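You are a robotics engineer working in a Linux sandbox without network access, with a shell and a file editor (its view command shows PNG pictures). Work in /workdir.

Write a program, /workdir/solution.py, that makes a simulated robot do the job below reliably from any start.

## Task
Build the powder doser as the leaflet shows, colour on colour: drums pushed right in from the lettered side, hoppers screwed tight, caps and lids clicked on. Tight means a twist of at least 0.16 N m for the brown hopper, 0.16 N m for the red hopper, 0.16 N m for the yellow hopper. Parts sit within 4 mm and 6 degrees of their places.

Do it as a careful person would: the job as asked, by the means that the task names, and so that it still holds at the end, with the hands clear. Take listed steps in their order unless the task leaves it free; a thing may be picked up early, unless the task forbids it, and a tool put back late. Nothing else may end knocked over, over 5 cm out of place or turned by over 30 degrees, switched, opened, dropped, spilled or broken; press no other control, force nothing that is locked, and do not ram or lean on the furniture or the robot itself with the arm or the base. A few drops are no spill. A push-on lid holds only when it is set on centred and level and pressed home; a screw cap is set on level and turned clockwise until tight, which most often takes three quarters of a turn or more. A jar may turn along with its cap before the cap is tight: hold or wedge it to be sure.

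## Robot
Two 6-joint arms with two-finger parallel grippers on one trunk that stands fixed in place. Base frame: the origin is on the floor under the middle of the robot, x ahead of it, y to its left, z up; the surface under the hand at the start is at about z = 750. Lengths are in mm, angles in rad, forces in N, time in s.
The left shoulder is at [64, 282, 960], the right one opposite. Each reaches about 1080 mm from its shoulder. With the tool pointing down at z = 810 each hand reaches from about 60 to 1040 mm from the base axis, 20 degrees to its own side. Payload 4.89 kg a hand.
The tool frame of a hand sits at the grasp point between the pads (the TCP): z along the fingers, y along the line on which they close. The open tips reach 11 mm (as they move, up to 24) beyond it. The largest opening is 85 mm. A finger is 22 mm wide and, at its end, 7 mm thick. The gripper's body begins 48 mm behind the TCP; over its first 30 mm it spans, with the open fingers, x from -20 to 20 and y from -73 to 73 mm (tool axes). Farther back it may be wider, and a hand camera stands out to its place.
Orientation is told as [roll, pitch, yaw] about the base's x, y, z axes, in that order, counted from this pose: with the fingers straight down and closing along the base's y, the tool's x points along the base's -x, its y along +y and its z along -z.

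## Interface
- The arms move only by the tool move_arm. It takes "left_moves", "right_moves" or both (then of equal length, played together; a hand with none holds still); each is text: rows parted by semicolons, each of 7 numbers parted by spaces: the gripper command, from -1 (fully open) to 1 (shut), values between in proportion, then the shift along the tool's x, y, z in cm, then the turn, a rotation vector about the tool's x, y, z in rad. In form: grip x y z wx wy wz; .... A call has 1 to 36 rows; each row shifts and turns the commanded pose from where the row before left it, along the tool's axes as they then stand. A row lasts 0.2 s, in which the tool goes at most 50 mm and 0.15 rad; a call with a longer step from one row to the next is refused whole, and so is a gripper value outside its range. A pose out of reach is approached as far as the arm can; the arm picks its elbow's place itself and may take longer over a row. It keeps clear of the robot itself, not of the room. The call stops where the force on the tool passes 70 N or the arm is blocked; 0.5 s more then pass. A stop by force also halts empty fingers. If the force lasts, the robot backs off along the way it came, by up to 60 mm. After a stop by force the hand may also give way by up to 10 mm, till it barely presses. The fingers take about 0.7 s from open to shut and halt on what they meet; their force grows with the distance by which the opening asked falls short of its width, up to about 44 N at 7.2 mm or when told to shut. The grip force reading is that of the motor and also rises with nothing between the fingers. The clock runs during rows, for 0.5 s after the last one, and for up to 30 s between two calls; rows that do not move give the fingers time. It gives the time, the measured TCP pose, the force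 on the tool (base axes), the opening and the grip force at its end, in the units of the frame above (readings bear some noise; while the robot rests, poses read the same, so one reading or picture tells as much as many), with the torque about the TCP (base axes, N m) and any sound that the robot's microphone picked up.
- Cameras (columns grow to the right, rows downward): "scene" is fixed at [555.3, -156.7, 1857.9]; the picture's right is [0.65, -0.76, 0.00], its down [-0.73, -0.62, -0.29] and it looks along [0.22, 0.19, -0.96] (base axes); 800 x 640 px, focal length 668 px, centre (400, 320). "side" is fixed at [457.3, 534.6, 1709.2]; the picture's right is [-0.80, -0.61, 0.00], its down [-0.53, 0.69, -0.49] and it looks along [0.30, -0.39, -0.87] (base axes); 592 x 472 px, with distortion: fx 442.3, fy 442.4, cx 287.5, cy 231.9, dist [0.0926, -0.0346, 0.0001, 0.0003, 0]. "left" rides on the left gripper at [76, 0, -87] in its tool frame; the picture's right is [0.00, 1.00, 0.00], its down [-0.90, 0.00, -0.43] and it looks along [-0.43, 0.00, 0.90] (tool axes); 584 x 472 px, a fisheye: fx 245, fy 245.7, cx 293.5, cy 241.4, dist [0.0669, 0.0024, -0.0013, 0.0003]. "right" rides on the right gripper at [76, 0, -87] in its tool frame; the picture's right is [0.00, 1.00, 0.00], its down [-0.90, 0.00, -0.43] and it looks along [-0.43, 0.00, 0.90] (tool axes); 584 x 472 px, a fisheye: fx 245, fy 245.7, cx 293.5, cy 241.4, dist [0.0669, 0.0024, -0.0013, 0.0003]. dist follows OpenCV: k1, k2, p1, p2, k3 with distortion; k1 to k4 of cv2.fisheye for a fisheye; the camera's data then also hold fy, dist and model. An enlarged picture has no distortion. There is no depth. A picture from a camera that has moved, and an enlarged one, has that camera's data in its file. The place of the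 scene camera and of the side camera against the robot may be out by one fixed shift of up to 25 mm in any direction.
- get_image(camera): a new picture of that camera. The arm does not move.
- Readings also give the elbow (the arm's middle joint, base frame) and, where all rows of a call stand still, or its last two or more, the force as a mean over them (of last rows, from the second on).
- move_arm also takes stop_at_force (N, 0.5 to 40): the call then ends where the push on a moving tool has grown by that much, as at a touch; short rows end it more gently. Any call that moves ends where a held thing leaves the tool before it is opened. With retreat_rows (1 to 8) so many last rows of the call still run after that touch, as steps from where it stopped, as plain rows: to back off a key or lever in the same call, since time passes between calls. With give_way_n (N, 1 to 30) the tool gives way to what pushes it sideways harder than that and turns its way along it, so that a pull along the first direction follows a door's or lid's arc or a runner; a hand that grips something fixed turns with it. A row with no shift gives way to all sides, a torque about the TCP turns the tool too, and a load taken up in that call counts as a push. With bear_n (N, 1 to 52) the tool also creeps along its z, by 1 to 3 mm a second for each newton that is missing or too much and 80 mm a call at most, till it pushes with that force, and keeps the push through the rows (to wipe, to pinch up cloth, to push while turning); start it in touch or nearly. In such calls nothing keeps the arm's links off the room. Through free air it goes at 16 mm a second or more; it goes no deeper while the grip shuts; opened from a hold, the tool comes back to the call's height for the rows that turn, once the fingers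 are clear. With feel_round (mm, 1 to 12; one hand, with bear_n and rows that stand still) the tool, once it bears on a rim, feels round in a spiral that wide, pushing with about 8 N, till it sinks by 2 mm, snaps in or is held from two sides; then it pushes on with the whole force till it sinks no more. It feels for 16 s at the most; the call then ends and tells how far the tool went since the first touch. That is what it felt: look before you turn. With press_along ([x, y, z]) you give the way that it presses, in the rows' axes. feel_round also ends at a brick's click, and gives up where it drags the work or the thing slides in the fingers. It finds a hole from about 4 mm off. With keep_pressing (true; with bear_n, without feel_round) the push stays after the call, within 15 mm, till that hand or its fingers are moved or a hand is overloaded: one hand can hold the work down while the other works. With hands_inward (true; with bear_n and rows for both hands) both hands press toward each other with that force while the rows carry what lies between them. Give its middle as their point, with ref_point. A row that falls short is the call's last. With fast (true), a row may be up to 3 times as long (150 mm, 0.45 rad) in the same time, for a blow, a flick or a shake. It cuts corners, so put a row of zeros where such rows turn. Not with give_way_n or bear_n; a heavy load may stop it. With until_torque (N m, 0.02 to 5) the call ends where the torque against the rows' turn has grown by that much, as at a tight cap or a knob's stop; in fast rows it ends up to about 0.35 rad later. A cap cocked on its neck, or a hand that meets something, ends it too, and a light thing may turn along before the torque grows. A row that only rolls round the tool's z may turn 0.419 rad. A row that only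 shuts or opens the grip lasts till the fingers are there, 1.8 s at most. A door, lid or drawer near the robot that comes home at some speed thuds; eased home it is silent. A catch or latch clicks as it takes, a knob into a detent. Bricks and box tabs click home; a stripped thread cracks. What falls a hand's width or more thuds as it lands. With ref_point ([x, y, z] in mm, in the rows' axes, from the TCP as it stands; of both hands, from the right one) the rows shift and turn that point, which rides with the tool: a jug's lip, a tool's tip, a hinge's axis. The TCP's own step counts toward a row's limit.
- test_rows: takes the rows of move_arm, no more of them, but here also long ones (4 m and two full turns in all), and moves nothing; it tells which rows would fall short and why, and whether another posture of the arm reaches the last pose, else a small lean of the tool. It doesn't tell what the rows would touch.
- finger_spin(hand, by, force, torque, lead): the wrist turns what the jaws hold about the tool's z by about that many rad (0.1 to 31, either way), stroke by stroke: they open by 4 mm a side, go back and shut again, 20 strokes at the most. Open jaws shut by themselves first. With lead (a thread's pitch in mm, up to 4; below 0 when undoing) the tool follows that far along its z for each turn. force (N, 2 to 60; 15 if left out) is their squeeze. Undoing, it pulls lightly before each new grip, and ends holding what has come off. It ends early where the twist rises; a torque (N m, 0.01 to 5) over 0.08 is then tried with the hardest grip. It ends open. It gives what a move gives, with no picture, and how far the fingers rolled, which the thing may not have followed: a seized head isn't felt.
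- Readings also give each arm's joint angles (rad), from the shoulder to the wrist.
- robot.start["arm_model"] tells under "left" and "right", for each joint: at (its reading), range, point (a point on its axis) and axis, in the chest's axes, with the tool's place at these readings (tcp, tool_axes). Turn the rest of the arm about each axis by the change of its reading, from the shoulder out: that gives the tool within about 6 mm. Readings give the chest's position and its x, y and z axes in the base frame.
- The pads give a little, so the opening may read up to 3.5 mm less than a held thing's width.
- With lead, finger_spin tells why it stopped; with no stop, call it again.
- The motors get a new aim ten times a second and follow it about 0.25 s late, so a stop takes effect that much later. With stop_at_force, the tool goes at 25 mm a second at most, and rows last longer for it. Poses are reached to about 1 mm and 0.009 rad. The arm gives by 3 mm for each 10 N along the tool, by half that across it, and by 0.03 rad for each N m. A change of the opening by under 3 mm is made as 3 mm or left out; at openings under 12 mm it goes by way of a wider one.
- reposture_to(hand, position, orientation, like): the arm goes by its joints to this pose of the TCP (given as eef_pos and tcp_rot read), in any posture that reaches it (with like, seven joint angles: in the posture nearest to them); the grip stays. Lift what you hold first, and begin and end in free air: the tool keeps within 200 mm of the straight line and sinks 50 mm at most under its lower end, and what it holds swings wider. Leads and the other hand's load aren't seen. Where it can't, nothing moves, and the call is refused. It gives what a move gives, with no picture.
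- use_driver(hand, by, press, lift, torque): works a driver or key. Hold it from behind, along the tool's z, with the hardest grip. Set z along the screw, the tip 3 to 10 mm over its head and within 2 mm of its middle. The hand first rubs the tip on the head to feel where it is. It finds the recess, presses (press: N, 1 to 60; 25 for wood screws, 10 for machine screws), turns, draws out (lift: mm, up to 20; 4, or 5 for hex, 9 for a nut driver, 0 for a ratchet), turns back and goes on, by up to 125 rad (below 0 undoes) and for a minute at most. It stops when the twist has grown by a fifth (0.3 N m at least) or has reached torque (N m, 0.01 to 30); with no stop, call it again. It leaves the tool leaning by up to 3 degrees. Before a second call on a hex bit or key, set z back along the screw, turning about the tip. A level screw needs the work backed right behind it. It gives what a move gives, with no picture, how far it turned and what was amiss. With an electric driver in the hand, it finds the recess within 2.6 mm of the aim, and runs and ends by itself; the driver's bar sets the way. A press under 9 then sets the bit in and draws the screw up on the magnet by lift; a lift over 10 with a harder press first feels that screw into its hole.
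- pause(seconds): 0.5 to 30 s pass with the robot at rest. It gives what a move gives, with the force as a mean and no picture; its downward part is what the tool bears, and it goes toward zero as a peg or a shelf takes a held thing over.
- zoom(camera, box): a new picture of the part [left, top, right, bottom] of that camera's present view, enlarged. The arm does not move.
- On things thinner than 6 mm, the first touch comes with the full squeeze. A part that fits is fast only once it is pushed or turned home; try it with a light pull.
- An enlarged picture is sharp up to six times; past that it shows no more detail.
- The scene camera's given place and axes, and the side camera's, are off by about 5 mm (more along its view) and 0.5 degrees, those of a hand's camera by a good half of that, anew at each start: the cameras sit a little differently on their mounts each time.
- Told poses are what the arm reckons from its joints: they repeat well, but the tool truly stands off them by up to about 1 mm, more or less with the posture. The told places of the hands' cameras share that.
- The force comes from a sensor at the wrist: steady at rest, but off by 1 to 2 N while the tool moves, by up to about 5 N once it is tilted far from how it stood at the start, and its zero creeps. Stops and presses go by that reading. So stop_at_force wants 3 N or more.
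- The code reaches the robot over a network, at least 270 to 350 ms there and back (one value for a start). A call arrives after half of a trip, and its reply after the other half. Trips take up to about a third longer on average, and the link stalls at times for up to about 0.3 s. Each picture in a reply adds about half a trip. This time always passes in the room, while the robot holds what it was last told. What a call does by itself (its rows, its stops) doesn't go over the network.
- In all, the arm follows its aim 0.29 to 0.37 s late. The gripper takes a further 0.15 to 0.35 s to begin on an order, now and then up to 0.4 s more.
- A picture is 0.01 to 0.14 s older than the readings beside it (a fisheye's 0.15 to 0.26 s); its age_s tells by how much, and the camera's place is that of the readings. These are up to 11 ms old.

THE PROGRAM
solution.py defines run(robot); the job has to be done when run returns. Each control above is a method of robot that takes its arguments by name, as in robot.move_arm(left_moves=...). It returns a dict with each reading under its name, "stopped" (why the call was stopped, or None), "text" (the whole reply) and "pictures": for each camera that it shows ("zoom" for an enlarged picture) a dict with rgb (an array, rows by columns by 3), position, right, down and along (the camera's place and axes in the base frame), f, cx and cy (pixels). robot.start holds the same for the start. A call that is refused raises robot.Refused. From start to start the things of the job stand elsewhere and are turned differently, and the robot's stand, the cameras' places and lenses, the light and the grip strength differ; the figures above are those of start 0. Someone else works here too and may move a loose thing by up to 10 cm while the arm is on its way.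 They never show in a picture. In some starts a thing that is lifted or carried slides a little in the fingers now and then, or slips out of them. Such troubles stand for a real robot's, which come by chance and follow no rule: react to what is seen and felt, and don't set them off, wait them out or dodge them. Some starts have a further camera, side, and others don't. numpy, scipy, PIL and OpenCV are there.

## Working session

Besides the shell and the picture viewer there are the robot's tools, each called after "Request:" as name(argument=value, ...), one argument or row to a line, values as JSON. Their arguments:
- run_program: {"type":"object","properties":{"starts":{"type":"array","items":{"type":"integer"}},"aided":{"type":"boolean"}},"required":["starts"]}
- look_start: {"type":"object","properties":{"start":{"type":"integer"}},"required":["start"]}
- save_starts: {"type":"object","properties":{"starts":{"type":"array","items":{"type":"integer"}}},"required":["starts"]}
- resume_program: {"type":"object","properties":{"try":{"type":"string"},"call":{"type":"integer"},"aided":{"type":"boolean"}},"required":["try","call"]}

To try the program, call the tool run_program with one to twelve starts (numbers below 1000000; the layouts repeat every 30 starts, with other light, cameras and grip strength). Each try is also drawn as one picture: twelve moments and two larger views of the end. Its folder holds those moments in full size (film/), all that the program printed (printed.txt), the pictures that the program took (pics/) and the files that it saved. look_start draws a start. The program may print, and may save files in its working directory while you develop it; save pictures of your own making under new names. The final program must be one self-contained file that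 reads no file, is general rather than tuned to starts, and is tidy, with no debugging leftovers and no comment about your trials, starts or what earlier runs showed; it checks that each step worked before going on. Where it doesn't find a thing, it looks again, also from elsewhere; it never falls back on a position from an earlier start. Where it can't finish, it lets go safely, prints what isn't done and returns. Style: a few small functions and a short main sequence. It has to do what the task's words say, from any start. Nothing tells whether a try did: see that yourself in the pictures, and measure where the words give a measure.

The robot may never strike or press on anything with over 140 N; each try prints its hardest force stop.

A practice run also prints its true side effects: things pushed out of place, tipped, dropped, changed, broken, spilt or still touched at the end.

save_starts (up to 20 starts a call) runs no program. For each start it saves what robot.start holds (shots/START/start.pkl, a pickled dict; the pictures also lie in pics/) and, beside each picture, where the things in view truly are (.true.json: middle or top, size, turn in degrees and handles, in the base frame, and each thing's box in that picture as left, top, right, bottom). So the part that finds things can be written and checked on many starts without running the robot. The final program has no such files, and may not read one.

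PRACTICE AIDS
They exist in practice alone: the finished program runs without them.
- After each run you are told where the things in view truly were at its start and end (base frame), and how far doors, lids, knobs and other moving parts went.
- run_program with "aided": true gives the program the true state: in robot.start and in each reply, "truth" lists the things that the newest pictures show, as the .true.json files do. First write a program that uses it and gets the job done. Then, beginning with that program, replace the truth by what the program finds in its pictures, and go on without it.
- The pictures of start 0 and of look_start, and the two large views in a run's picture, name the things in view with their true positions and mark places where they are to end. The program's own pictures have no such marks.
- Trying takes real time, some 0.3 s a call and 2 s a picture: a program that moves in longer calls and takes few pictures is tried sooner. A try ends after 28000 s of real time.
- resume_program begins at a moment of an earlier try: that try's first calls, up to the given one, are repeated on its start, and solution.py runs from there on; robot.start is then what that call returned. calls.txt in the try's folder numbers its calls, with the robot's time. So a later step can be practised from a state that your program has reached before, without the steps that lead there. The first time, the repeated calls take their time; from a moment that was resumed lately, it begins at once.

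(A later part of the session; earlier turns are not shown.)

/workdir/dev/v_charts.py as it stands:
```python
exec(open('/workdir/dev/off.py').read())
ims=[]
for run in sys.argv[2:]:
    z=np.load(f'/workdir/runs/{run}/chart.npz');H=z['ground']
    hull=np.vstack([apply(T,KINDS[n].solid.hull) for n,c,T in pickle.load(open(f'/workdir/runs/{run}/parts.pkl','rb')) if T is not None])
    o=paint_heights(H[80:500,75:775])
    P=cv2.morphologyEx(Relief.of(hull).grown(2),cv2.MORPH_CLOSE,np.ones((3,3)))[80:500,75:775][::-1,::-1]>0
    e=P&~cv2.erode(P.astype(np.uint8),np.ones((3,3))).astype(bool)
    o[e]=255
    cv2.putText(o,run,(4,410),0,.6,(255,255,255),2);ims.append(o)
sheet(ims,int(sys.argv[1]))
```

Request:
run_program(
  starts=[30,31,35,36,38,39,40,41,43,44],
  aided=true,
)

```text
start 30: the program ran to its end; ended at 2530 s after 1067 calls; force stops 0; side effects: none; picture: runs/041_start30/film.png
truly, at the start (base frame, mm): doser plinth middle [864.0, 52.0, 758.0], turned -90.0 degrees; doser bridge middle [989.0, 56.0, 758.0], turned -91.0 degrees; beech upright middle [955.0, 265.0, 813.0], turned -90.0 degrees; beech upright middle [955.0, -165.0, 813.0], turned -90.0 degrees; portion cup middle [730.0, 295.0, 778.0], turned 104.0 degrees; brown valve housing middle [736.0, 109.0, 779.0], turned 140.0 degrees; dosing drum middle [723.0, 388.0, 770.0], turned -118.0 degrees; portion cup middle [1005.0, 339.0, 774.0], turned 64.0 degrees; red valve housing middle [692.0, -148.0, 779.0], turned -174.0 degrees; dosing drum middle [693.0, -233.0, 762.0], turned -166.0 degrees; portion cup middle [694.0, -18.0, 768.0], turned -156.0 degrees; yellow valve housing middle [684.0, -405.0, 779.0], turned -105.0 degrees; dosing drum middle [755.0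, -295.0, 776.0], turned -90.0 degrees; black locking cap middle [1018.0, 406.0, 758.0], turned 152.0 degrees; black locking cap middle [904.0, -237.0, 768.0], turned -69.0 degrees; brown hopper middle [1082.0, 485.0, 778.0], turned 3.0 degrees
truly, at the end (base frame, mm): doser plinth middle [826.0, 53.0, 758.0], turned -90.0 degrees; doser bridge middle [826.0, 53.0, 844.0], turned -91.0 degrees; beech upright middle [827.0, 198.0, 809.0], turned -90.0 degrees; beech upright middle [824.0, -92.0, 809.0], turned -91.0 degrees; portion cup middle [826.0, 53.0, 774.0], turned 84.0 degrees; brown valve housing middle [827.0, 138.0, 866.0], turned -91.0 degrees; dosing drum middle [816.0, 138.0, 868.0], turned -91.0 degrees; portion cup middle [826.0, 138.0, 774.0], turned 80.0 degrees; red valve housing middle [826.0, 53.0, 866.0], turned -92.0 degrees; dosing drum middle [814.0, 53.0, 868.0], turned -92.0 degrees; portion cup middle [825.0, -33.0, 774.0], turned -164.0 degrees; yellow valve housing middle [824.0, -33.0, 866.0], turned -91.0 degrees; dosing drum middle [812.0, -33.0, 868.0], turned -91.0 degrees; black locking cap middle [827.0, 198.0, 861.0], turned 158.0 degrees; black locking cap middle [824.0, -92.0, 861.0], turned -30.0 degrees; brown hopper middle [827.0, 138.0, 925.0], turned 125.0 degrees
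The doser is built.

start 31: the program ran to its end; ended at 2320 s after 977 calls; force stops 0; side effects: none; picture: runs/041_start31/film.png
truly, at the start (base frame, mm): doser plinth middle [795.0, 0.0, 758.0], turned -90.0 degrees; doser bridge middle [916.0, 2.0, 758.0], turned -93.0 degrees; beech upright middle [890.0, 222.0, 813.0], turned -93.0 degrees; beech upright middle [905.0, -215.0, 813.0], turned -90.0 degrees; portion cup middle [880.0, 344.0, 778.0], turned 65.0 degrees; brown valve housing middle [691.0, 55.0, 779.0], turned -37.0 degrees; dosing drum middle [687.0, 356.0, 772.0], turned -94.0 degrees; portion cup middle [960.0, 399.0, 768.0], turned 0.0 degrees; red valve housing middle [625.0, -324.0, 779.0], turned -137.0 degrees; dosing drum middle [662.0, -254.0, 768.0], turned 93.0 degrees; portion cup middle [627.0, -151.0, 768.0], turned -25.0 degrees; yellow valve housing middle [797.0, -219.0, 789.0], turned -174.0 degrees; dosing drum middle [705.0, -345.0, 776.0], turned -90.0 degrees; black locking cap middle [976.0, 317.0, 758.0], turned 128.0 degrees; black locking cap middle [897.0, -328.0, 768.0], turned 106.0 degrees; brown hopper middle [877.0, 437.0, 788.0], turned -17.0 degrees
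truly, at the end (base frame, mm): doser plinth middle [795.0, 0.0, 758.0], turned -90.0 degrees; doser bridge middle [795.0, 0.0, 844.0], turned -90.0 degrees; beech upright middle [795.0, 145.0, 809.0], turned -90.0 degrees; beech upright middle [795.0, -145.0, 809.0], turned -90.0 degrees; portion cup middle [795.0, 1.0, 774.0], turned 46.0 degrees; brown valve housing middle [796.0, 86.0, 866.0], turned -91.0 degrees; dosing drum middle [784.0, 86.0, 868.0], turned -91.0 degrees; portion cup middle [795.0, 85.0, 774.0], turned -30.0 degrees; red valve housing middle [796.0, 0.0, 866.0], turned -91.0 degrees; dosing drum middle [784.0, 0.0, 868.0], turned -91.0 degrees; portion cup middle [795.0, -85.0, 774.0], turned -24.0 degrees; yellow valve housing middle [795.0, -85.0, 866.0], turned -92.0 degrees; dosing drum middle [783.0, -84.0, 868.0], turned -92.0 degrees; black locking cap middle [795.0, 145.0, 861.0], turned 76.0 degrees; black locking cap middle [795.0, -145.0, 861.0], turned 178.0 degrees; brown hopper middle [796.0, 86.0, 925.0], turned -45.0 degrees
The doser is built.

start 35: the program ran to its end; ended at 2096 s after 898 calls; force stops 0; side effects: none; picture: runs/041_start35/film.png
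truly, at the start (base frame, mm): doser plinth middle [726.0, 52.0, 758.0], turned -85.0 degrees; doser bridge middle [865.0, 43.0, 758.0], turned -88.0 degrees; beech upright middle [838.0, 270.0, 813.0], turned -93.0 degrees; beech upright middle [855.0, -165.0, 813.0], turned -90.0 degrees; portion cup middle [604.0, 24.0, 768.0], turned -106.0 degrees; brown valve housing middle [758.0, 487.0, 789.0], turned 89.0 degrees; dosing drum middle [644.0, 376.0, 776.0], turned -93.0 degrees; portion cup middle [588.0, 196.0, 768.0], turned 171.0 degrees; red valve housing middle [942.0, -253.0, 779.0], turned 144.0 degrees; dosing drum middle [599.0, -164.0, 762.0], turned -26.0 degrees; portion cup middle [716.0, -168.0, 778.0], turned 2.0 degrees; yellow valve housing middle [946.0, -336.0, 779.0], turned -100.0 degrees; dosing drum middle [570.0, -276.0, 762.0], turned 9.0 degrees; black locking cap middle [928.0, 456.0, 758.0], turned 158.0 degrees; black locking cap middle [794.0, -161.0, 768.0], turned 96.0 degrees; brown hopper middle [867.0, 518.0, 778.0], turned 61.0 degrees
truly, at the end (base frame, mm): doser plinth middle [726.0, 52.0, 758.0], turned -85.0 degrees; doser bridge middle [725.0, 51.0, 844.0], turned -85.0 degrees; beech upright middle [713.0, 196.0, 809.0], turned -84.0 degrees; beech upright middle [739.0, -93.0, 809.0], turned -85.0 degrees; portion cup middle [726.0, 52.0, 774.0], turned -105.0 degrees; brown valve housing middle [718.0, 136.0, 866.0], turned -85.0 degrees; dosing drum middle [706.0, 135.0, 868.0], turned -85.0 degrees; portion cup middle [719.0, 135.0, 774.0], turned 172.0 degrees; red valve housing middle [725.0, 51.0, 866.0], turned -85.0 degrees; dosing drum middle [714.0, 50.0, 868.0], turned -85.0 degrees; portion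 cup middle [734.0, -33.0, 774.0], turned 36.0 degrees; yellow valve housing middle [733.0, -33.0, 866.0], turned -86.0 degrees; dosing drum middle [721.0, -34.0, 868.0], turned -86.0 degrees; black locking cap middle [713.0, 196.0, 861.0], turned 113.0 degrees; black locking cap middle [739.0, -93.0, 861.0], turned 152.0 degrees; brown hopper middle [718.0, 136.0, 925.0], turned 10.0 degrees
The doser is built.

start 36: the program ran to its end; ended at 2221 s after 914 calls; force stops 0; side effects: none; picture: runs/041_start36/film.png
truly, at the start (base frame, mm): doser plinth middle [749.0, -8.0, 758.0], turned -91.0 degrees; doser bridge middle [865.0, -9.0, 758.0], turned -91.0 degrees; beech upright middle [861.0, 207.0, 813.0], turned -90.0 degrees; beech upright middle [855.0, -215.0, 813.0], turned -90.0 degrees; portion cup middle [611.0, 147.0, 768.0], turned -68.0 degrees; brown valve housing middle [692.0, 235.0, 789.0], turned 27.0 degrees; dosing drum middle [661.0, 302.0, 776.0], turned -90.0 degrees; portion cup middle [955.0, 392.0, 768.0], turned -25.0 degrees; red valve housing middle [690.0, -430.0, 789.0], turned -151.0 degrees; dosing drum middle [571.0, -199.0, 762.0], turned -9.0 degrees; portion cup middle [921.0, -290.0, 768.0], turned -144.0 degrees; yellow valve housing middle [632.0, -137.0, 779.0], turned 17.0 degrees; dosing drum middle [655.0, -345.0, 776.0], turned -90.0 degrees; black locking cap middle [826.0, 304.0, 768.0], turned -89.0 degrees; black locking cap middle [835.0, -307.0, 768.0], turned -86.0 degrees; brown hopper middle [860.0, 403.0, 799.0], turned -90.0 degrees
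truly, at the end (base frame, mm): doser plinth middle [749.0, -8.0, 758.0], turned -91.0 degrees; doser bridge middle [749.0, -8.0, 844.0], turned -92.0 degrees; beech upright middle [753.0, 137.0, 809.0], turned -91.0 degrees; beech upright middle [745.0, -153.0, 809.0], turned -91.0 degrees; portion cup middle [750.0, -9.0, 774.0], turned -73.0 degrees; brown valve housing middle [752.0, 77.0, 866.0], turned -93.0 degrees; dosing drum middle [739.0, 77.0, 868.0], turned -93.0 degrees; portion cup middle [751.0, 77.0, 774.0], turned -31.0 degrees; red valve housing middle [749.0, -8.0, 866.0], turned -93.0 degrees; dosing drum middle [737.0, -8.0, 868.0], turned -93.0 degrees; portion cup middle [747.0, -94.0, 774.0], turned 174.0 degrees; yellow valve housing middle [746.0, -93.0, 866.0], turned -92.0 degrees; dosing drum middle [735.0, -93.0, 868.0], turned -92.0 degrees; black locking cap middle [753.0, 137.0, 861.0], turned -72.0 degrees; black locking cap middle [745.0, -153.0, 861.0], turned 12.0 degrees; brown hopper middle [752.0, 77.0, 925.0], turned 42.0 degrees
The doser is built.

start 38: the program ran to its end; ended at 2315 s after 980 calls; force stops 0; side effects: none; picture: runs/041_start38/film.png
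truly, at the start (base frame, mm): doser plinth middle [745.0, 100.0, 758.0], turned -90.0 degrees; doser bridge middle [874.0, 88.0, 758.0], turned -88.0 degrees; beech upright middle [829.0, 309.0, 813.0], turned -94.0 degrees; beech upright middle [855.0, -115.0, 813.0], turned -90.0 degrees; portion cup middle [617.0, 71.0, 768.0], turned -124.0 degrees; brown valve housing middle [594.0, 169.0, 779.0], turned -20.0 degrees; dosing drum middle [537.0, 470.0, 762.0], turned 111.0 degrees; portion cup middle [686.0, 329.0, 778.0], turned 152.0 degrees; red valve housing middle [576.0, -31.0, 779.0], turned -111.0 degrees; dosing drum middle [555.0, -180.0, 762.0], turned -165.0 degrees; portion cup middle [684.0, -136.0, 778.0], turned -180.0 degrees; yellow valve housing middle [767.0, -353.0, 779.0], turned 89.0 degrees; dosing drum middle [655.0, -245.0, 776.0], turned -90.0 degrees; black locking cap middle [837.0, 433.0, 768.0], turned -94.0 degrees; black locking cap middle [781.0, -145.0, 768.0], turned -100.0 degrees; brown hopper middle [797.0, 523.0, 788.0], turned 116.0 degrees
truly, at the end (base frame, mm): doser plinth middle [745.0, 100.0, 758.0], turned -90.0 degrees; doser bridge middle [746.0, 100.0, 844.0], turned -90.0 degrees; beech upright middle [745.0, 245.0, 809.0], turned -90.0 degrees; beech upright middle [745.0, -45.0, 809.0], turned -90.0 degrees; portion cup middle [745.0, 100.0, 774.0], turned -124.0 degrees; brown valve housing middle [747.0, 185.0, 866.0], turned -90.0 degrees; dosing drum middle [735.0, 185.0, 868.0], turned 90.0 degrees; portion cup middle [746.0, 185.0, 774.0], turned 139.0 degrees; red valve housing middle [746.0, 100.0, 866.0], turned -91.0 degrees; dosing drum middle [733.0, 100.0, 868.0], turned 89.0 degrees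; portion cup middle [745.0, 15.0, 774.0], turned -165.0 degrees; yellow valve housing middle [747.0, 15.0, 866.0], turned -90.0 degrees; dosing drum middle [735.0, 15.0, 868.0], turned -90.0 degrees; black locking cap middle [745.0, 245.0, 861.0], turned -154.0 degrees; black locking cap middle [745.0, -45.0, 861.0], turned -39.0 degrees; brown hopper middle [747.0, 185.0, 925.0], turned -31.0 degrees
The doser is built.

start 39: the program ran to its end; ended at 2009 s after 1075 calls; force stops 0; side effects: doser housing red on the floor; picture: runs/041_start39/film.png
truly, at the start (base frame, mm): doser plinth middle [745.0, 50.0, 758.0], turned -90.0 degrees; doser bridge middle [875.0, 50.0, 758.0], turned -90.0 degrees; beech upright middle [855.0, 265.0, 813.0], turned -90.0 degrees; beech upright middle [855.0, -165.0, 813.0], turned -90.0 degrees; portion cup middle [586.0, 250.0, 768.0], turned -25.0 degrees; brown valve housing middle [743.0, 475.0, 789.0], turned 144.0 degrees; dosing drum middle [666.0, 285.0, 772.0], turned 133.0 degrees; portion cup middle [953.0, 477.0, 768.0], turned 57.0 degrees; red valve housing middle [647.0, -1.0, 779.0], turned 52.0 degrees; dosing drum middle [608.0, -187.0, 768.0], turned 83.0 degrees; portion cup middle [764.0, -207.0, 778.0], turned 178.0 degrees; yellow valve housing middle [927.0, -358.0, 779.0], turned -4.0 degrees; dosing drum middle [655.0, -295.0, 776.0], turned -90.0 degrees; black locking cap middle [919.0, 407.0, 758.0], turned -26.0 degrees; black locking cap middle [908.0, -261.0, 761.0], turned 82.0 degrees; brown hopper middle [820.0, 441.0, 788.0], turned -93.0 degrees
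truly, at the end (base frame, mm): doser plinth middle [745.0, 50.0, 758.0], turned -90.0 degrees; doser bridge middle [746.0, 50.0, 844.0], turned -90.0 degrees; beech upright middle [745.0, 195.0, 809.0], turned -90.0 degrees; beech upright middle [745.0, -95.0, 809.0], turned -90.0 degrees; portion cup middle [745.0, 50.0, 774.0], turned -36.0 degrees; brown valve housing middle [743.0, 475.0, 789.0], turned 144.0 degrees; dosing drum middle [666.0, 285.0, 772.0], turned 133.0 degrees; portion cup middle [745.0, 134.0, 774.0], turned 76.0 degrees; red valve housing middle [761.0, -548.0, 22.0], turned 167.0 degrees; dosing drum middle [608.0, -187.0, 768.0], turned 83.0 degrees; portion cup middle [745.0, -35.0, 774.0], turned -166.0 degrees; yellow valve housing middle [927.0, -358.0, 779.0], turned -4.0 degrees; dosing drum middle [655.0, -295.0, 776.0], turned -90.0 degrees; black locking cap middle [745.0, 195.0, 861.0], turned 13.0 degrees; black locking cap middle [745.0, -95.0, 861.0], turned 56.0 degrees; brown hopper middle [820.0, 441.0, 788.0], turned -94.0 degrees
Mishap: the cap slipped out of the fingers
Mishap: the red housing slipped out of the fingers
Mishap: the red housing is not to be seen
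Mishap: the red housing is not to be seen
Mishap: the red housing is not to be seen
Mishap: the red housing is not to be seen
Mishap: the red housing is not to be seen
Mishap: the red housing is not to be seen
Mishap: the red housing is not to be seen
Not done: red housing, brown housing, yellow housing, drum, drum, drum, red hopper, brown hopper, yellow hopper, red lid, brown lid, yellow lid

start 40: the program ran to its end; ended at 985 s after 457 calls; force stops 0; side effects: none; picture: runs/041_start40/film.png
truly, at the start (base frame, mm): doser plinth middle [694.0, -53.0, 758.0], turned -85.0 degrees; doser bridge middle [825.0, -50.0, 758.0], turned -90.0 degrees; beech upright middle [808.0, 176.0, 813.0], turned -86.0 degrees; beech upright middle [813.0, -281.0, 813.0], turned -92.0 degrees; portion cup middle [538.0, 40.0, 768.0], turned 4.0 degrees; brown valve housing middle [576.0, 168.0, 789.0], turned 11.0 degrees; dosing drum middle [518.0, 307.0, 762.0], turned -61.0 degrees; portion cup middle [708.0, 413.0, 773.0], turned -64.0 degrees; red valve housing middle [897.0, -434.0, 779.0], turned -152.0 degrees; dosing drum middle [611.0, -354.0, 776.0], turned -92.0 degrees; portion cup middle [534.0, -333.0, 768.0], turned -171.0 degrees; yellow valve housing middle [914.0, -358.0, 779.0], turned -105.0 degrees; dosing drum middle [609.0, -404.0, 776.0], turned -92.0 degrees; black locking cap middle [876.0, 301.0, 758.0], turned -45.0 degrees; black locking cap middle [893.0, -290.0, 758.0], turned 159.0 degrees; brown hopper middle [888.0, 463.0, 778.0], turned 55.0 degrees
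truly, at the end (base frame, mm): doser plinth middle [694.0, -53.0, 758.0], turned -85.0 degrees; doser bridge middle [693.0, -53.0, 844.0], turned -85.0 degrees; beech upright middle [682.0, 91.0, 809.0], turned -85.0 degrees; beech upright middle [707.0, -198.0, 809.0], turned -85.0 degrees; portion cup middle [695.0, -53.0, 774.0], turned -3.0 degrees; brown valve housing middle [576.0, 168.0, 789.0], turned 11.0 degrees; dosing drum middle [518.0, 307.0, 762.0], turned -61.0 degrees; portion cup middle [687.0, 32.0, 774.0], turned -154.0 degrees; red valve housing middle [897.0, -434.0, 779.0], turned -152.0 degrees; dosing drum middle [605.0, -357.0, 776.0], turned -91.0 degrees; portion cup middle [703.0, -139.0, 774.0], turned -130.0 degrees; yellow valve housing middle [914.0, -358.0, 779.0], turned -105.0 degrees; dosing drum middle [605.0, -407.0, 776.0], turned -91.0 degrees; black locking cap middle [682.0, 91.0, 861.0], turned -57.0 degrees; black locking cap middle [893.0, -290.0, 758.0], turned 159.0 degrees; brown hopper middle [888.0, 463.0, 778.0], turned 55.0 degrees
Mishap: there is no safe way to get at it
Mishap: there is no safe way to get at it
Mishap: there is no safe way to get at it
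Mishap: there is no safe way to get at it
Mishap: there is no safe way to get at it
Mishap: there is no safe way to get at it
Mishap: there is no safe way to get at it
Mishap: there is no safe way to get at it
Not done: cap, red housing, brown housing, yellow housing, drum, drum, drum, red hopper, brown hopper, yellow hopper, red lid, brown lid, yellow lid

start 41: the program ran to its end; ended at 2301 s after 973 calls; force stops 0; side effects: none; picture: runs/041_start41/film.png
truly, at the start (base frame, mm): doser plinth middle [724.0, 103.0, 758.0], turned -87.0 degrees; doser bridge middle [871.0, 100.0, 758.0], turned -89.0 degrees; beech upright middle [855.0, 315.0, 813.0], turned -90.0 degrees; beech upright middle [863.0, -110.0, 813.0], turned -90.0 degrees; portion cup middle [590.0, 189.0, 768.0], turned 57.0 degrees; brown valve housing middle [931.0, 486.0, 779.0], turned -89.0 degrees; dosing drum middle [656.0, 410.0, 776.0], turned -90.0 degrees; portion cup middle [622.0, 589.0, 768.0], turned -148.0 degrees; red valve housing middle [555.0, -273.0, 779.0], turned -79.0 degrees; dosing drum middle [574.0, -139.0, 762.0], turned 8.0 degrees; portion cup middle [630.0, -388.0, 768.0], turned 45.0 degrees; yellow valve housing middle [616.0, -20.0, 779.0], turned 164.0 degrees; dosing drum middle [664.0, -240.0, 776.0], turned -90.0 degrees; black locking cap middle [887.0, 419.0, 768.0], turned 20.0 degrees; black locking cap middle [789.0, -188.0, 768.0], turned -150.0 degrees; brown hopper middle [829.0, 565.0, 778.0], turned 111.0 degrees
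truly, at the end (base frame, mm): doser plinth middle [724.0, 103.0, 758.0], turned -87.0 degrees; doser bridge middle [723.0, 103.0, 844.0], turned -87.0 degrees; beech upright middle [716.0, 248.0, 809.0], turned -87.0 degrees; beech upright middle [732.0, -42.0, 809.0], turned -87.0 degrees; portion cup middle [724.0, 103.0, 774.0], turned 64.0 degrees; brown valve housing middle [719.0, 188.0, 866.0], turned -88.0 degrees; dosing drum middle [708.0, 188.0, 868.0], turned -88.0 degrees; portion cup middle [719.0, 188.0, 774.0], turned 178.0 degrees; red valve housing middle [724.0, 103.0, 866.0], turned -87.0 degrees; dosing drum middle [710.0, 102.0, 868.0], turned -87.0 degrees; portion cup middle [729.0, 18.0, 774.0], turned 82.0 degrees; yellow valve housing middle [727.0, 18.0, 866.0], turned -87.0 degrees; dosing drum middle [716.0, 17.0, 868.0], turned -87.0 degrees; black locking cap middle [716.0, 248.0, 861.0], turned 24.0 degrees; black locking cap middle [732.0, -42.0, 861.0], turned -112.0 degrees; brown hopper middle [719.0, 188.0, 925.0], turned -136.0 degrees
Mishap: the cup is not where it was
The doser is built.

start 43: the program ran to its end; ended at 3133 s after 1553 calls; force stops 0; side effects: none; picture: runs/041_start43/film.png
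truly, at the start (base frame, mm): doser plinth middle [755.0, 56.0, 758.0], turned -92.0 degrees; doser bridge middle [868.0, 67.0, 758.0], turned -87.0 degrees; beech upright middle [840.0, 278.0, 813.0], turned -91.0 degrees; beech upright middle [865.0, -156.0, 813.0], turned -90.0 degrees; portion cup middle [606.0, 147.0, 768.0], turned 121.0 degrees; brown valve housing middle [924.0, 467.0, 779.0], turned -19.0 degrees; dosing drum middle [642.0, 376.0, 776.0], turned -91.0 degrees; portion cup middle [723.0, 498.0, 778.0], turned 134.0 degrees; red valve housing middle [589.0, -72.0, 779.0], turned 7.0 degrees; dosing drum middle [611.0, -193.0, 767.0], turned 107.0 degrees; portion cup middle [637.0, 31.0, 768.0], turned 39.0 degrees; yellow valve housing middle [562.0, -311.0, 779.0], turned -64.0 degrees; dosing drum middle [665.0, -286.0, 776.0], turned -90.0 degrees; black locking cap middle [921.0, 415.0, 758.0], turned 119.0 degrees; black locking cap middle [895.0, -193.0, 768.0], turned 56.0 degrees; brown hopper middle [814.0, 450.0, 788.0], turned -179.0 degrees
truly, at the end (base frame, mm): doser plinth middle [755.0, 56.0, 758.0], turned -92.0 degrees; doser bridge middle [755.0, 56.0, 844.0], turned -92.0 degrees; beech upright middle [760.0, 201.0, 809.0], turned -92.0 degrees; beech upright middle [751.0, -89.0, 809.0], turned -92.0 degrees; portion cup middle [756.0, 56.0, 774.0], turned 117.0 degrees; brown valve housing middle [757.0, 141.0, 866.0], turned -92.0 degrees; dosing drum middle [745.0, 141.0, 868.0], turned -92.0 degrees; portion cup middle [758.0, 141.0, 774.0], turned 108.0 degrees; red valve housing middle [754.0, 56.0, 866.0], turned -93.0 degrees; dosing drum middle [742.0, 56.0, 868.0], turned -93.0 degrees; portion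 cup middle [753.0, -30.0, 774.0], turned 37.0 degrees; yellow valve housing middle [752.0, -29.0, 866.0], turned -92.0 degrees; dosing drum middle [740.0, -29.0, 868.0], turned -92.0 degrees; black locking cap middle [760.0, 201.0, 861.0], turned 173.0 degrees; black locking cap middle [751.0, -89.0, 861.0], turned 179.0 degrees; brown hopper middle [757.0, 141.0, 925.0], turned -29.0 degrees
Mishap: the fingers met something on their way to the cap
Mishap: the fingers missed the brown lid and shut to 0 mm
Mishap: the yellow lid is not to be seen
Mishap: the yellow lid is not to be seen
Mishap: the yellow lid is not to be seen
Mishap: the yellow lid is not to be seen
Mishap: the yellow lid is not to be seen
Mishap: the yellow lid is not to be seen
Mishap: the yellow lid is not to be seen
Mishap: the yellow lid is not to be seen
Not done: yellow lid

start 44: the program ran to its end; ended at 2471 s after 1007 calls; force stops 0; side effects: none; picture: runs/041_start44/film.png
truly, at the start (base frame, mm): doser plinth middle [695.0, 50.0, 758.0], turned -90.0 degrees; doser bridge middle [819.0, 44.0, 758.0], turned -87.0 degrees; beech upright middle [818.0, 268.0, 813.0], turned -88.0 degrees; beech upright middle [805.0, -165.0, 813.0], turned -90.0 degrees; portion cup middle [618.0, 272.0, 778.0], turned -88.0 degrees; brown valve housing middle [557.0, 160.0, 779.0], turned 74.0 degrees; dosing drum middle [616.0, 357.0, 776.0], turned -88.0 degrees; portion cup middle [525.0, 267.0, 768.0], turned -13.0 degrees; red valve housing middle [587.0, -52.0, 779.0], turned 40.0 degrees; dosing drum middle [574.0, -186.0, 771.0], turned 61.0 degrees; portion cup middle [869.0, -239.0, 768.0], turned -56.0 degrees; yellow valve housing middle [879.0,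 -320.0, 779.0], turned 29.0 degrees; dosing drum middle [605.0, -295.0, 776.0], turned -90.0 degrees; black locking cap middle [833.0, 360.0, 768.0], turned 143.0 degrees; black locking cap middle [782.0, -263.0, 768.0], turned -58.0 degrees; brown hopper middle [871.0, 460.0, 782.0], turned -20.0 degrees
truly, at the end (base frame, mm): doser plinth middle [695.0, 50.0, 758.0], turned -90.0 degrees; doser bridge middle [696.0, 50.0, 844.0], turned -90.0 degrees; beech upright middle [695.0, 195.0, 809.0], turned -90.0 degrees; beech upright middle [695.0, -95.0, 809.0], turned -90.0 degrees; portion cup middle [696.0, 135.0, 774.0], turned -118.0 degrees; brown valve housing middle [696.0, 135.0, 866.0], turned -91.0 degrees; dosing drum middle [684.0, 135.0, 868.0], turned -91.0 degrees; portion cup middle [695.0, 50.0, 774.0], turned -19.0 degrees; red valve housing middle [696.0, 50.0, 866.0], turned -90.0 degrees; dosing drum middle [685.0, 50.0, 868.0], turned -90.0 degrees; portion cup middle [695.0, -35.0, 774.0], turned 8.0 degrees; yellow valve housing middle [696.0, -35.0, 866.0], turned -91.0 degrees; dosing drum middle [684.0, -35.0, 868.0], turned -91.0 degrees; black locking cap middle [695.0, 195.0, 861.0], turned 137.0 degrees; black locking cap middle [695.0, -95.0, 861.0], turned -24.0 degrees; brown hopper middle [696.0, 135.0, 925.0], turned -28.0 degrees
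Mishap: the brown hopper slipped out of the fingers
Mishap: there is no safe way to get at it
Mishap: there is no safe way to get at it
The doser is built.
```

```bash
cd /workdir; grep -h END runs/041_start*/log.txt; echo ---39; grep -n -B14 -A12 "housing slipped" runs/041_start39/log.txt | cut -c1-260; echo ---40; grep -n -m2 -B8 "no safe way" runs/041_start40/log.txt | cut -c1-220
```

```text
  2530 c1067 p324 END wall 5205 cpu 195 mem 355
  2320 c977 p295 END wall 4652 cpu 182 mem 357
  2096 c898 p281 END wall 4214 cpu 179 mem 355
  2221 c914 p285 END wall 4574 cpu 181 mem 356
  2315 c980 p300 END wall 4616 cpu 191 mem 356
  2009 c1075 p447 END wall 2576 cpu 222 mem 356
   985 c457 p171 END wall 1397 cpu 145 mem 356
  2301 c973 p301 END wall 4540 cpu 186 mem 356
  3133 c1553 p575 END wall 5565 cpu 253 mem 356
  2470 c1007 p312 END wall 4966 cpu 197 mem 355
---39
206-   870 c439 p156   refit bridge True r0.78 n312 moved [ 0.6  0.3 -0.3] 0.0 true-err [-0.4  0.6 -0.1]
207-   870 c439 p156   examine cap r0.81 n2 [744.2 -94.7 852.1] [-0.3  0.2 29.9] moved 0.6 true-err [-0.8  0.4 -0.4]
208-   870 c439 p156   seat cap out/aside/angle [-0.12  0.27  0.36] fast True
209-   870 c439 p156 STEP advance red housing 0.0 wall 1328 cpu 134
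210-   886 c445 p159   examine red housing r0.69 n3 [646.4  -0.9 763.5] [ -0.2   0.  142.4] moved 314.0 true-err [-0.6  0.1 -0.5]
211-   886 c445 p159   cost plan 0.2
212-   890 c447 p160   refit red housing True r0.77 n375 moved [-0.2 -0.  -0.1] 0.0 true-err [-0.9  0.  -0.7]
213-   897 c450 p160   clasp right red housing gap 43.9/43.6 lean 0.01 [646.   -0.7 794.2] F [-0.2  0.1  0.3]
214-   901 c452 p160   lifted [-0.  0. 42.]
215-   901 c453 p161   in hand red housing r0.73  slid [-0.4  0.1 24.8] [-0.1 -0.3  0.1] true-err [-1.6  0.7 -1.5]
216-   901 c453 p161   cost join 0.0
217-   901 c453 p161   outlook [0. 0. 0.] lean 0.01
218-   905 c454 p161      move_arm {} stopped in row 13 (right hand): the held thing left the tool; the commanded pose is now the measured one 
219-   907 c455 p161      pause {'seconds': 1} None heard: thud, thud, thud
220:   907 c455 p161 MISHAP the red housing slipped out of the fingers
221-   907 c455 p161 STEP advance red housing 0.0 wall 1366 cpu 136
222-   924 c462 p163   examine red housing r0.09 n2 [701.2  30.6 888.2] [  0.4  -0.  -33.8] moved 176.8 true-err [-59.9 578.5 881.2]
223-   948 c470 p167   sight housing red 0.05@[754 135 769]
224-  1040 c537 p199   sight housing red 0.22@[766 356 754] 0.21@[754 355 773] 0.14@[938 -89 777]
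225-  1056 c541 p201   examine red housing r0.19 n2 [929.7 -82.4 797.5] [-155.4   29.6 -179.6] moved 157.4 true-err [175.5 459.5 763.7]
226-  1056 c541 p201 MISHAP the red housing is not to be seen
227-  1056 c541 p201 STEP advance red housing 0.0 wall 1522 cpu 148
228-  1075 c548 p203   examine red housing r0.10 n2 [695.    9.8 901.1] [  13.6  -13.8 -108.2] moved 303.9 true-err [-68.3 562.2 893.3]
229-  1099 c556 p207   sight housing red 0.05@[760 134 766]
230-  1191 c623 p239   sight housing red 0.22@[762 359 761] 0.19@[752 351 785] 0.14@[953 -93 773] 0.12@[965 -93 792]
231-  1206 c627 p241   examine red housing r0.18 n2 [954.1 -91.9 795.7] [168.3  -5.3  -4. ] moved 314.0 true-err [194.2 453.  759.1]
232-  1218 c631 p243   examine red housing r0.18 n2 [950.  -90.8 794.4] [102.1  12.2  82.3] moved 158.0 true-err [203.5 454.6 769.3]
---40
169-   820 c402 p153   did press left cap True [0.96 0.39 0.  ]
170-   820 c402 p153 STEP advance cap 145.0 wall 1252 cpu 140
171-   826 c406 p155   refit bridge True r0.74 n356 moved [ 0.2 -0.1  0. ] 0.0 true-err [-0.1 -2.1 -0.8]
172-   826 c406 p155   examine cap r0.77 n2 [681.4  89.6 851.4] [-0.3 -0.  19.9] moved 1.3 true-err [-0.6 -1.3 -1.1]
173-   826 c406 p155   seat cap out/aside/angle [-0.21  0.92  0.29] fast True
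174-   826 c406 p155 STEP advance cap -145.0 wall 1259 cpu 141
175-   844 c411 p157   examine cap r0.81 n2 [ 892.7 -292.5  749.2] [-0.7 -0.3  0. ] moved 1.4 true-err [-0.3 -2.4 -0.3]
176-   844 c411 p157   cost plan 84.3
177:   844 c411 p157 MISHAP there is no safe way to get at it
178-   844 c411 p157 STEP advance cap -145.0 wall 1274 cpu 141
179-   863 c417 p159   examine cap r0.82 n2 [ 892.4 -292.   749.5] [-0.5 -0.3  0. ] moved 0.6 true-err [-0.6 -1.9 -0. ]
180-   863 c417 p159   cost plan 81.9
181:   863 c417 p159 MISHAP there is no safe way to get at it
```

```bash
cd /workdir; grep -n "sight.*lid" runs/041_start43/log.txt | head -5| cut -c1-200; awk '/STEP advance red lid/{f=1} f' runs/041_start43/log.txt | head -90 | cut -c1-230
```

```text
12:   159 c90 p42   sight lid red 0.56@[746 371 773] 0.24@[585 -73 774] 0.20@[594 -72 786]
13:   159 c90 p42   sight lid brown 0.59@[628 436 773] 0.22@[924 465 778] 0.20@[631 423 757]
14:   159 c90 p42   sight lid yellow 0.23@[ 558 -312  780] 0.21@[ 763 -348  751]
471:  2089 c897 p276   sight lid brown 0.55@[710 457 772] 0.22@[712 456 758] 0.03@[693 399 756]
500:  2258 c1002 p319   sight lid yellow 0.23@[1011 -465  760] 0.22@[ 645 -387  759] 0.20@[1005 -446  751] 0.17@[ 957 -141  769] 0.16@[1011 -507  751]
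  1961 c836 p256 STEP advance red lid 0.0 wall 4066 cpu 176
  1975 c841 p258   examine red lid r0.78 n2 [745.9 370.8 765.2] [-0.2 -0.2 -0. ] moved 6.8 
  1975 c841 p258   cost plan 0.0
  1980 c843 p259   refit red lid True r0.74 n219 moved [-0.4 -0.2  0.2] 0.0 
  1988 c846 p259   clasp left red lid gap 17.7/18.0 lean 0.01 [744.9 370.2 798.7] F [-0.6  0.1  0. ]
  1992 c848 p259   lifted [-1.  0. 41.]
  1992 c849 p260   in hand red lid r0.74  slid [-0.3 -0.6  0.1] [0.  0.5 0. ] 
  1992 c849 p260   cost join 0.0
  1992 c849 p260   outlook [0. 0. 0.] lean 0.01
  1996 c851 p261   in hand red lid r0.73  slid [-0.1 -0.2 -0. ] [ 0. -0. -0.] 
  1996 c851 p261   refit red hopper True r0.88 n275 moved [-0.6  0.3  0.1] 0.0 
  2000 c853 p262   in hand red lid r0.74  slid [ 0.1  0.1 -0.2] [ 0. -0. -0.] 
  2000 c853 p262   refit red hopper True r1.03 n481 moved [-0.1  0.1  0.1] 0.0 
  2006 c856 p262   feel join True short [-0.2 -0.3  4. ] F [0.  0.4 0.7] lean 0.01 [2.42 0.49 0.32]
  2009 c858 p262 STEP advance red lid 0.0 wall 4152 cpu 178
  2016 c862 p264   refit red hopper True r0.93 n349 moved [ 0.3 -0.  -0.2] 0.0 
  2016 c862 p264   examine red lid r0.80 n2 [753.5  55.  965.2] [ -0.3  -0.2 -17.4] moved 0.8 
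  2016 c862 p264   seat red lid out/aside/angle [2.21 0.33 0.33] fast False
  2016 c862 p264   cost press 0.0
  2020 c864 p265   refit red lid True r0.83 n181 moved [-0.3  0.2  0.1] 0.0 
  2028 c868 p265   feel press True short [0.  0.2 6.1] F [-0.4  0.3  0.8] lean 0.00 
  2030 c869 p265      move_arm {'bear_n': 28} None heard: snap
  2032 c870 p265   did press left red lid True [2.29 0.23 0.01]
  2032 c870 p265 STEP advance red lid 0.0 wall 4207 cpu 179
  2039 c874 p267   refit red hopper True r0.89 n340 moved [ 0.2 -0.  -0.1] 0.0 
  2039 c874 p267   examine red lid r0.81 n2 [753.9  55.1 963.7] [ -0.4  -0.2 -17.4] moved 1.7 
  2039 c874 p267   seat red lid out/aside/angle [0.88 0.29 0.43] fast True
  2039 c874 p267 STEP advance brown lid 85.0 wall 4216 cpu 179
  2049 c878 p269   examine brown lid r0.75 n2 [627.7 435.6 765.3] [ 0.2 -0.3 -0. ] moved 6.9 
  2049 c878 p269   cost plan 0.0
  2053 c880 p270   refit brown lid True r0.75 n220 moved [-0.1 -0.2  0.1] 0.0 
  2060 c883 p270 MISHAP the fingers missed the brown lid and shut to 0 mm
  2060 c883 p270 STEP advance brown lid 85.0 wall 4240 cpu 180
  2070 c889 p272   examine brown lid r0.10 n2 [635.3 407.6 756.1] [-42.8   5.2  -7.7] moved 76.2 
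  2089 c897 p276   sight lid brown 0.55@[710 457 772] 0.22@[712 456 758] 0.03@[693 399 756]
  2098 c901 p278   examine brown lid r0.74 n2 [710.4 456.8 765.5] [ 0.1 -0.2  3.8] moved 0.8 
  2098 c901 p278   cost plan 0.0
  2103 c903 p279   refit brown lid True r0.70 n218 moved [-0.3  0.3  0.1] 0.0 
  2111 c907 p279   clasp left brown lid gap 18.0/18.0 lean 0.01 [709.6 456.7 798.4] F [-0.1  0.7 -0.1]
  2115 c909 p279   lifted [-0.  0. 42.]
  2115 c910 p280   in hand brown lid r0.68  slid [-0.4 -0.3  0.6] [-0.  -0.2  0. ] 
  2115 c910 p280   cost join 0.0
  2115 c910 p280   outlook [0. 0. 0.] lean 0.01
  2120 c912 p281   in hand brown lid r0.74  slid [-0.6 -0.3 -0.3] [0.  0.1 0. ] 
  2120 c912 p281   refit brown hopper True r0.72 n268 moved [-1.3  0.1  0. ] 0.4 true-err [-0.9 -0.5 -0.3]
  2123 c914 p282   in hand brown lid r0.72  slid [ 0.1 -0.3 -0.1] [ 0.  -0.2  0. ] 
  2123 c914 p282   refit brown hopper True r0.83 n475 moved [-0.  -0.1  0.1] 0.0 true-err [-0.9 -0.6 -0.2]
  2126 c916 p282   unsettled join [-0.5  0.4  1.4] [-0.2  0.1  0.1]
  2128 c917 p282   feel join False short [-0.  -0.4  3.9] F [-0.1  0.4  5.5] lean 0.00 [2.27 0.46 0.25]
  2132 c919 p282 STEP advance brown lid 85.0 wall 4358 cpu 185
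  2139 c923 p284   refit brown hopper True r0.89 n355 moved [ 0.1  0.1 -0.1] 0.0 true-err [-0.8 -0.5 -0.4]
  2139 c923 p284   examine brown lid r0.78 n2 [756.3 140.2 964.8] [ -0.2  -0.1 -32.3] moved 0.4 
  2139 c923 p284   seat brown lid out/aside/angle [2.19 0.4  0.21] fast False
  2139 c923 p284   cost press 0.0
  2144 c925 p285   refit brown lid True r0.80 n183 moved [-0.3 -0.   0.2] 0.0 
  2152 c929 p285   feel press True short [-0.1  0.   6.3] F [-0.6  0.6  0.4] lean 0.01 
  2154 c930 p285      move_arm {'bear_n': 28} None heard: snap
  2156 c931 p285   did press left brown lid True [2.34 0.48 0.  ]
  2156 c931 p285 STEP advance brown lid 85.0 wall 4413 cpu 186
  2163 c935 p287   refit brown hopper True r0.86 n401 moved [ 0.1 -0.3 -0.1] 0.0 true-err [-0.7 -0.7 -0.5]
  2163 c935 p287   examine brown lid r0.79 n2 [756.4 140.4 963.6] [  0.2  -0.  -32.3] moved 1.5 
  2163 c935 p287   seat brown lid out/aside/angle [1.11 0.14 0.21] fast True
  2163 c935 p287 STEP advance yellow lid -85.0 wall 4422 cpu 187
  2258 c1002 p319   sight lid yellow 0.23@[1011 -465  760] 0.22@[ 645 -387  759] 0.20@[1005 -446  751] 0.17@[ 957 -141  769] 0.16@[1011 -507  751]
  2271 c1006 p321   examine yellow lid r0.20 n2 [1011.6 -458.3  772. ] [117.7 -14.8 -87.1] moved 11.6 
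  2280 c1010 p323   examine yellow lid r0.37 n2 [ 644.7 -389.4  765.9] [-159.3   -1.     1.3] moved 10.0 
  2280 c1010 p323 MISHAP the yellow lid is not to be seen
  2280 c1010 p323 STEP advance yellow lid -85.0 wall 4591 cpu 195
  2379 c1079 p355   sight lid yellow 0.22@[ 645 -387  759] 0.19@[1000 -468  763] 0.17@[ 956 -141  770] 0.17@[ 981 -464  784] 0.15@[782 -34 779]
  2390 c1083 p357   examine yellow lid r0.40 n2 [ 644.5 -389.4  766.3] [-158.9   -1.5    3.4] moved 10.2 
  2400 c1087 p359   examine yellow lid r0.21 n2 [1001.3 -455.6  760.2] [144.    1.  -85.4] moved 56.8 
  2400 c1087 p359 MISHAP the yellow lid is not to be seen
  2400 c1087 p359 STEP advance yellow lid -85.0 wall 4744 cpu 203
  2499 c1156 p391   sight lid yellow 0.25@[ 645 -387  759] 0.22@[1007 -464  767] 0.20@[1001 -451  750] 0.17@[ 950 -141  778] 0.15@[1001 -498  750]
  2510 c1160 p393   examine yellow lid r0.39 n2 [ 644.7 -389.3  766. ] [-158.9   -1.5    3.2] moved 9.9 
  2520 c1164 p395   examine yellow lid r0.21 n2 [1006.2 -454.4  775.4] [115.3   2.5 -76. ] moved 16.1 
  2520 c1164 p395 MISHAP the yellow lid is not to be seen
  2520 c1164 p395 STEP advance yellow lid -85.0 wall 4889 cpu 211
  2619 c1233 p427   sight lid yellow 0.22@[ 645 -387  759] 0.22@[1012 -461  759] 0.17@[ 957 -141  770] 0.14@[ 998 -512  771]
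  2630 c1237 p429   examine yellow lid r0.36 n2 [ 644.8 -389.3  766.2] [-158.9   -1.9    3.3] moved 8.0 
  2640 c1241 p431   examine yellow lid r0.15 n2 [1012.6 -465.9  765.3] [101.2  -8.1 -88.7] moved 34.7 
  2640 c1241 p431 MISHAP the yellow lid is not to be seen
  2640 c1241 p431 STEP advance yellow lid -85.0 wall 5033 cpu 219
  2739 c1310 p463   sight lid yellow 0.24@[ 645 -387  759] 0.21@[1010 -465  766] 0.19@[1003 -451  756] 0.16@[ 953 -140  774] 0.14@[783 -32 775]
  2751 c1314 p465   examine yellow lid r0.38 n2 [ 644.8 -389.2  766.1] [-159.1   -1.6    3.3] moved 10.3 
  2760 c1318 p467   examine yellow lid r0.17 n2 [1010.  -469.4  779.6] [123.7  -9.8 -86. ] moved 12.9 
  2760 c1318 p467 MISHAP the yellow lid is not to be seen
  2760 c1318 p467 STEP advance yellow lid -85.0 wall 5175 cpu 227
  2859 c1387 p499   sight lid yellow 0.22@[ 644 -387  761] 0.21@[1016 -484  766] 0.20@[ 994 -454  769] 0.15@[ 954 -139  773] 0.14@[782 -34 780]
  2871 c1391 p501   examine yellow lid r0.35 n2 [ 644.7 -390.   766.1] [-156.9   -1.    -0.1] moved 6.7 
```

```bash
cd /workdir; export OMP_NUM_THREADS=1; cat dev/v_rec.py; python dev/v_rec.py 041_start43:323:examine 041_start43:357:examine; cp /tmp/m.png /tmp/m1.png; python dev/v_charts.py 2 041_start40 041_start43; cp /tmp/m.png /tmp/m2.png
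```

```text
# usage: v_rec.py RUN:PIC[:tag[:kind]] ...   overlays of logged fits
exec(open('/workdir/dev/off.py').read())
ims=[]
for a in sys.argv[1:]:
    run,pic,*rest=a.split(':');r=rec_of(run,int(pic),*[x or None for x in rest]);vs=rec_views(run,r);k=KINDS[r[1]]
    print(a,r[0],r[1],r[2],'support %.2f n%d painted %.2f'%(support(k.solid,r[3],vs).mean(),len(support(k.solid,r[3],vs)),painted(k.solid,r[2],r[3],vs)),[ '%.2f'%v.white for v in vs])
    for v in vs[-2:]:
        im=np.clip(v.image/(v.white*v.camera.cast)*200,0,255).astype(np.uint8);im[v.free==0]//=2
        p,t=outline(k.solid,r[3],v)
        if len(p)>5:
            _,off,st,w=v.edges_near(apply(r[3],p),t@r[3][:3,:3].T,1.2);g=st*np.exp(-(2*off/w)**2)
            for u,s in zip(v.project(apply(r[3],p)),g): cv2.circle(im,tuple(np.rint(u*8).astype(int)),10,(0,255,0) if s>.35 else (255,0,255),-1,cv2.LINE_AA,3)
        ims.append(cv2.resize(im,(440,440),interpolation=cv2.INTER_AREA))
sheet(ims,3)
041_start43:323:examine examine lid yellow support 0.37 n604 painted 0.58 ['43256.05', '41681.55']
041_start43:357:examine examine lid yellow support 0.40 n617 painted 0.57 ['44472.55', '43008.55']
```

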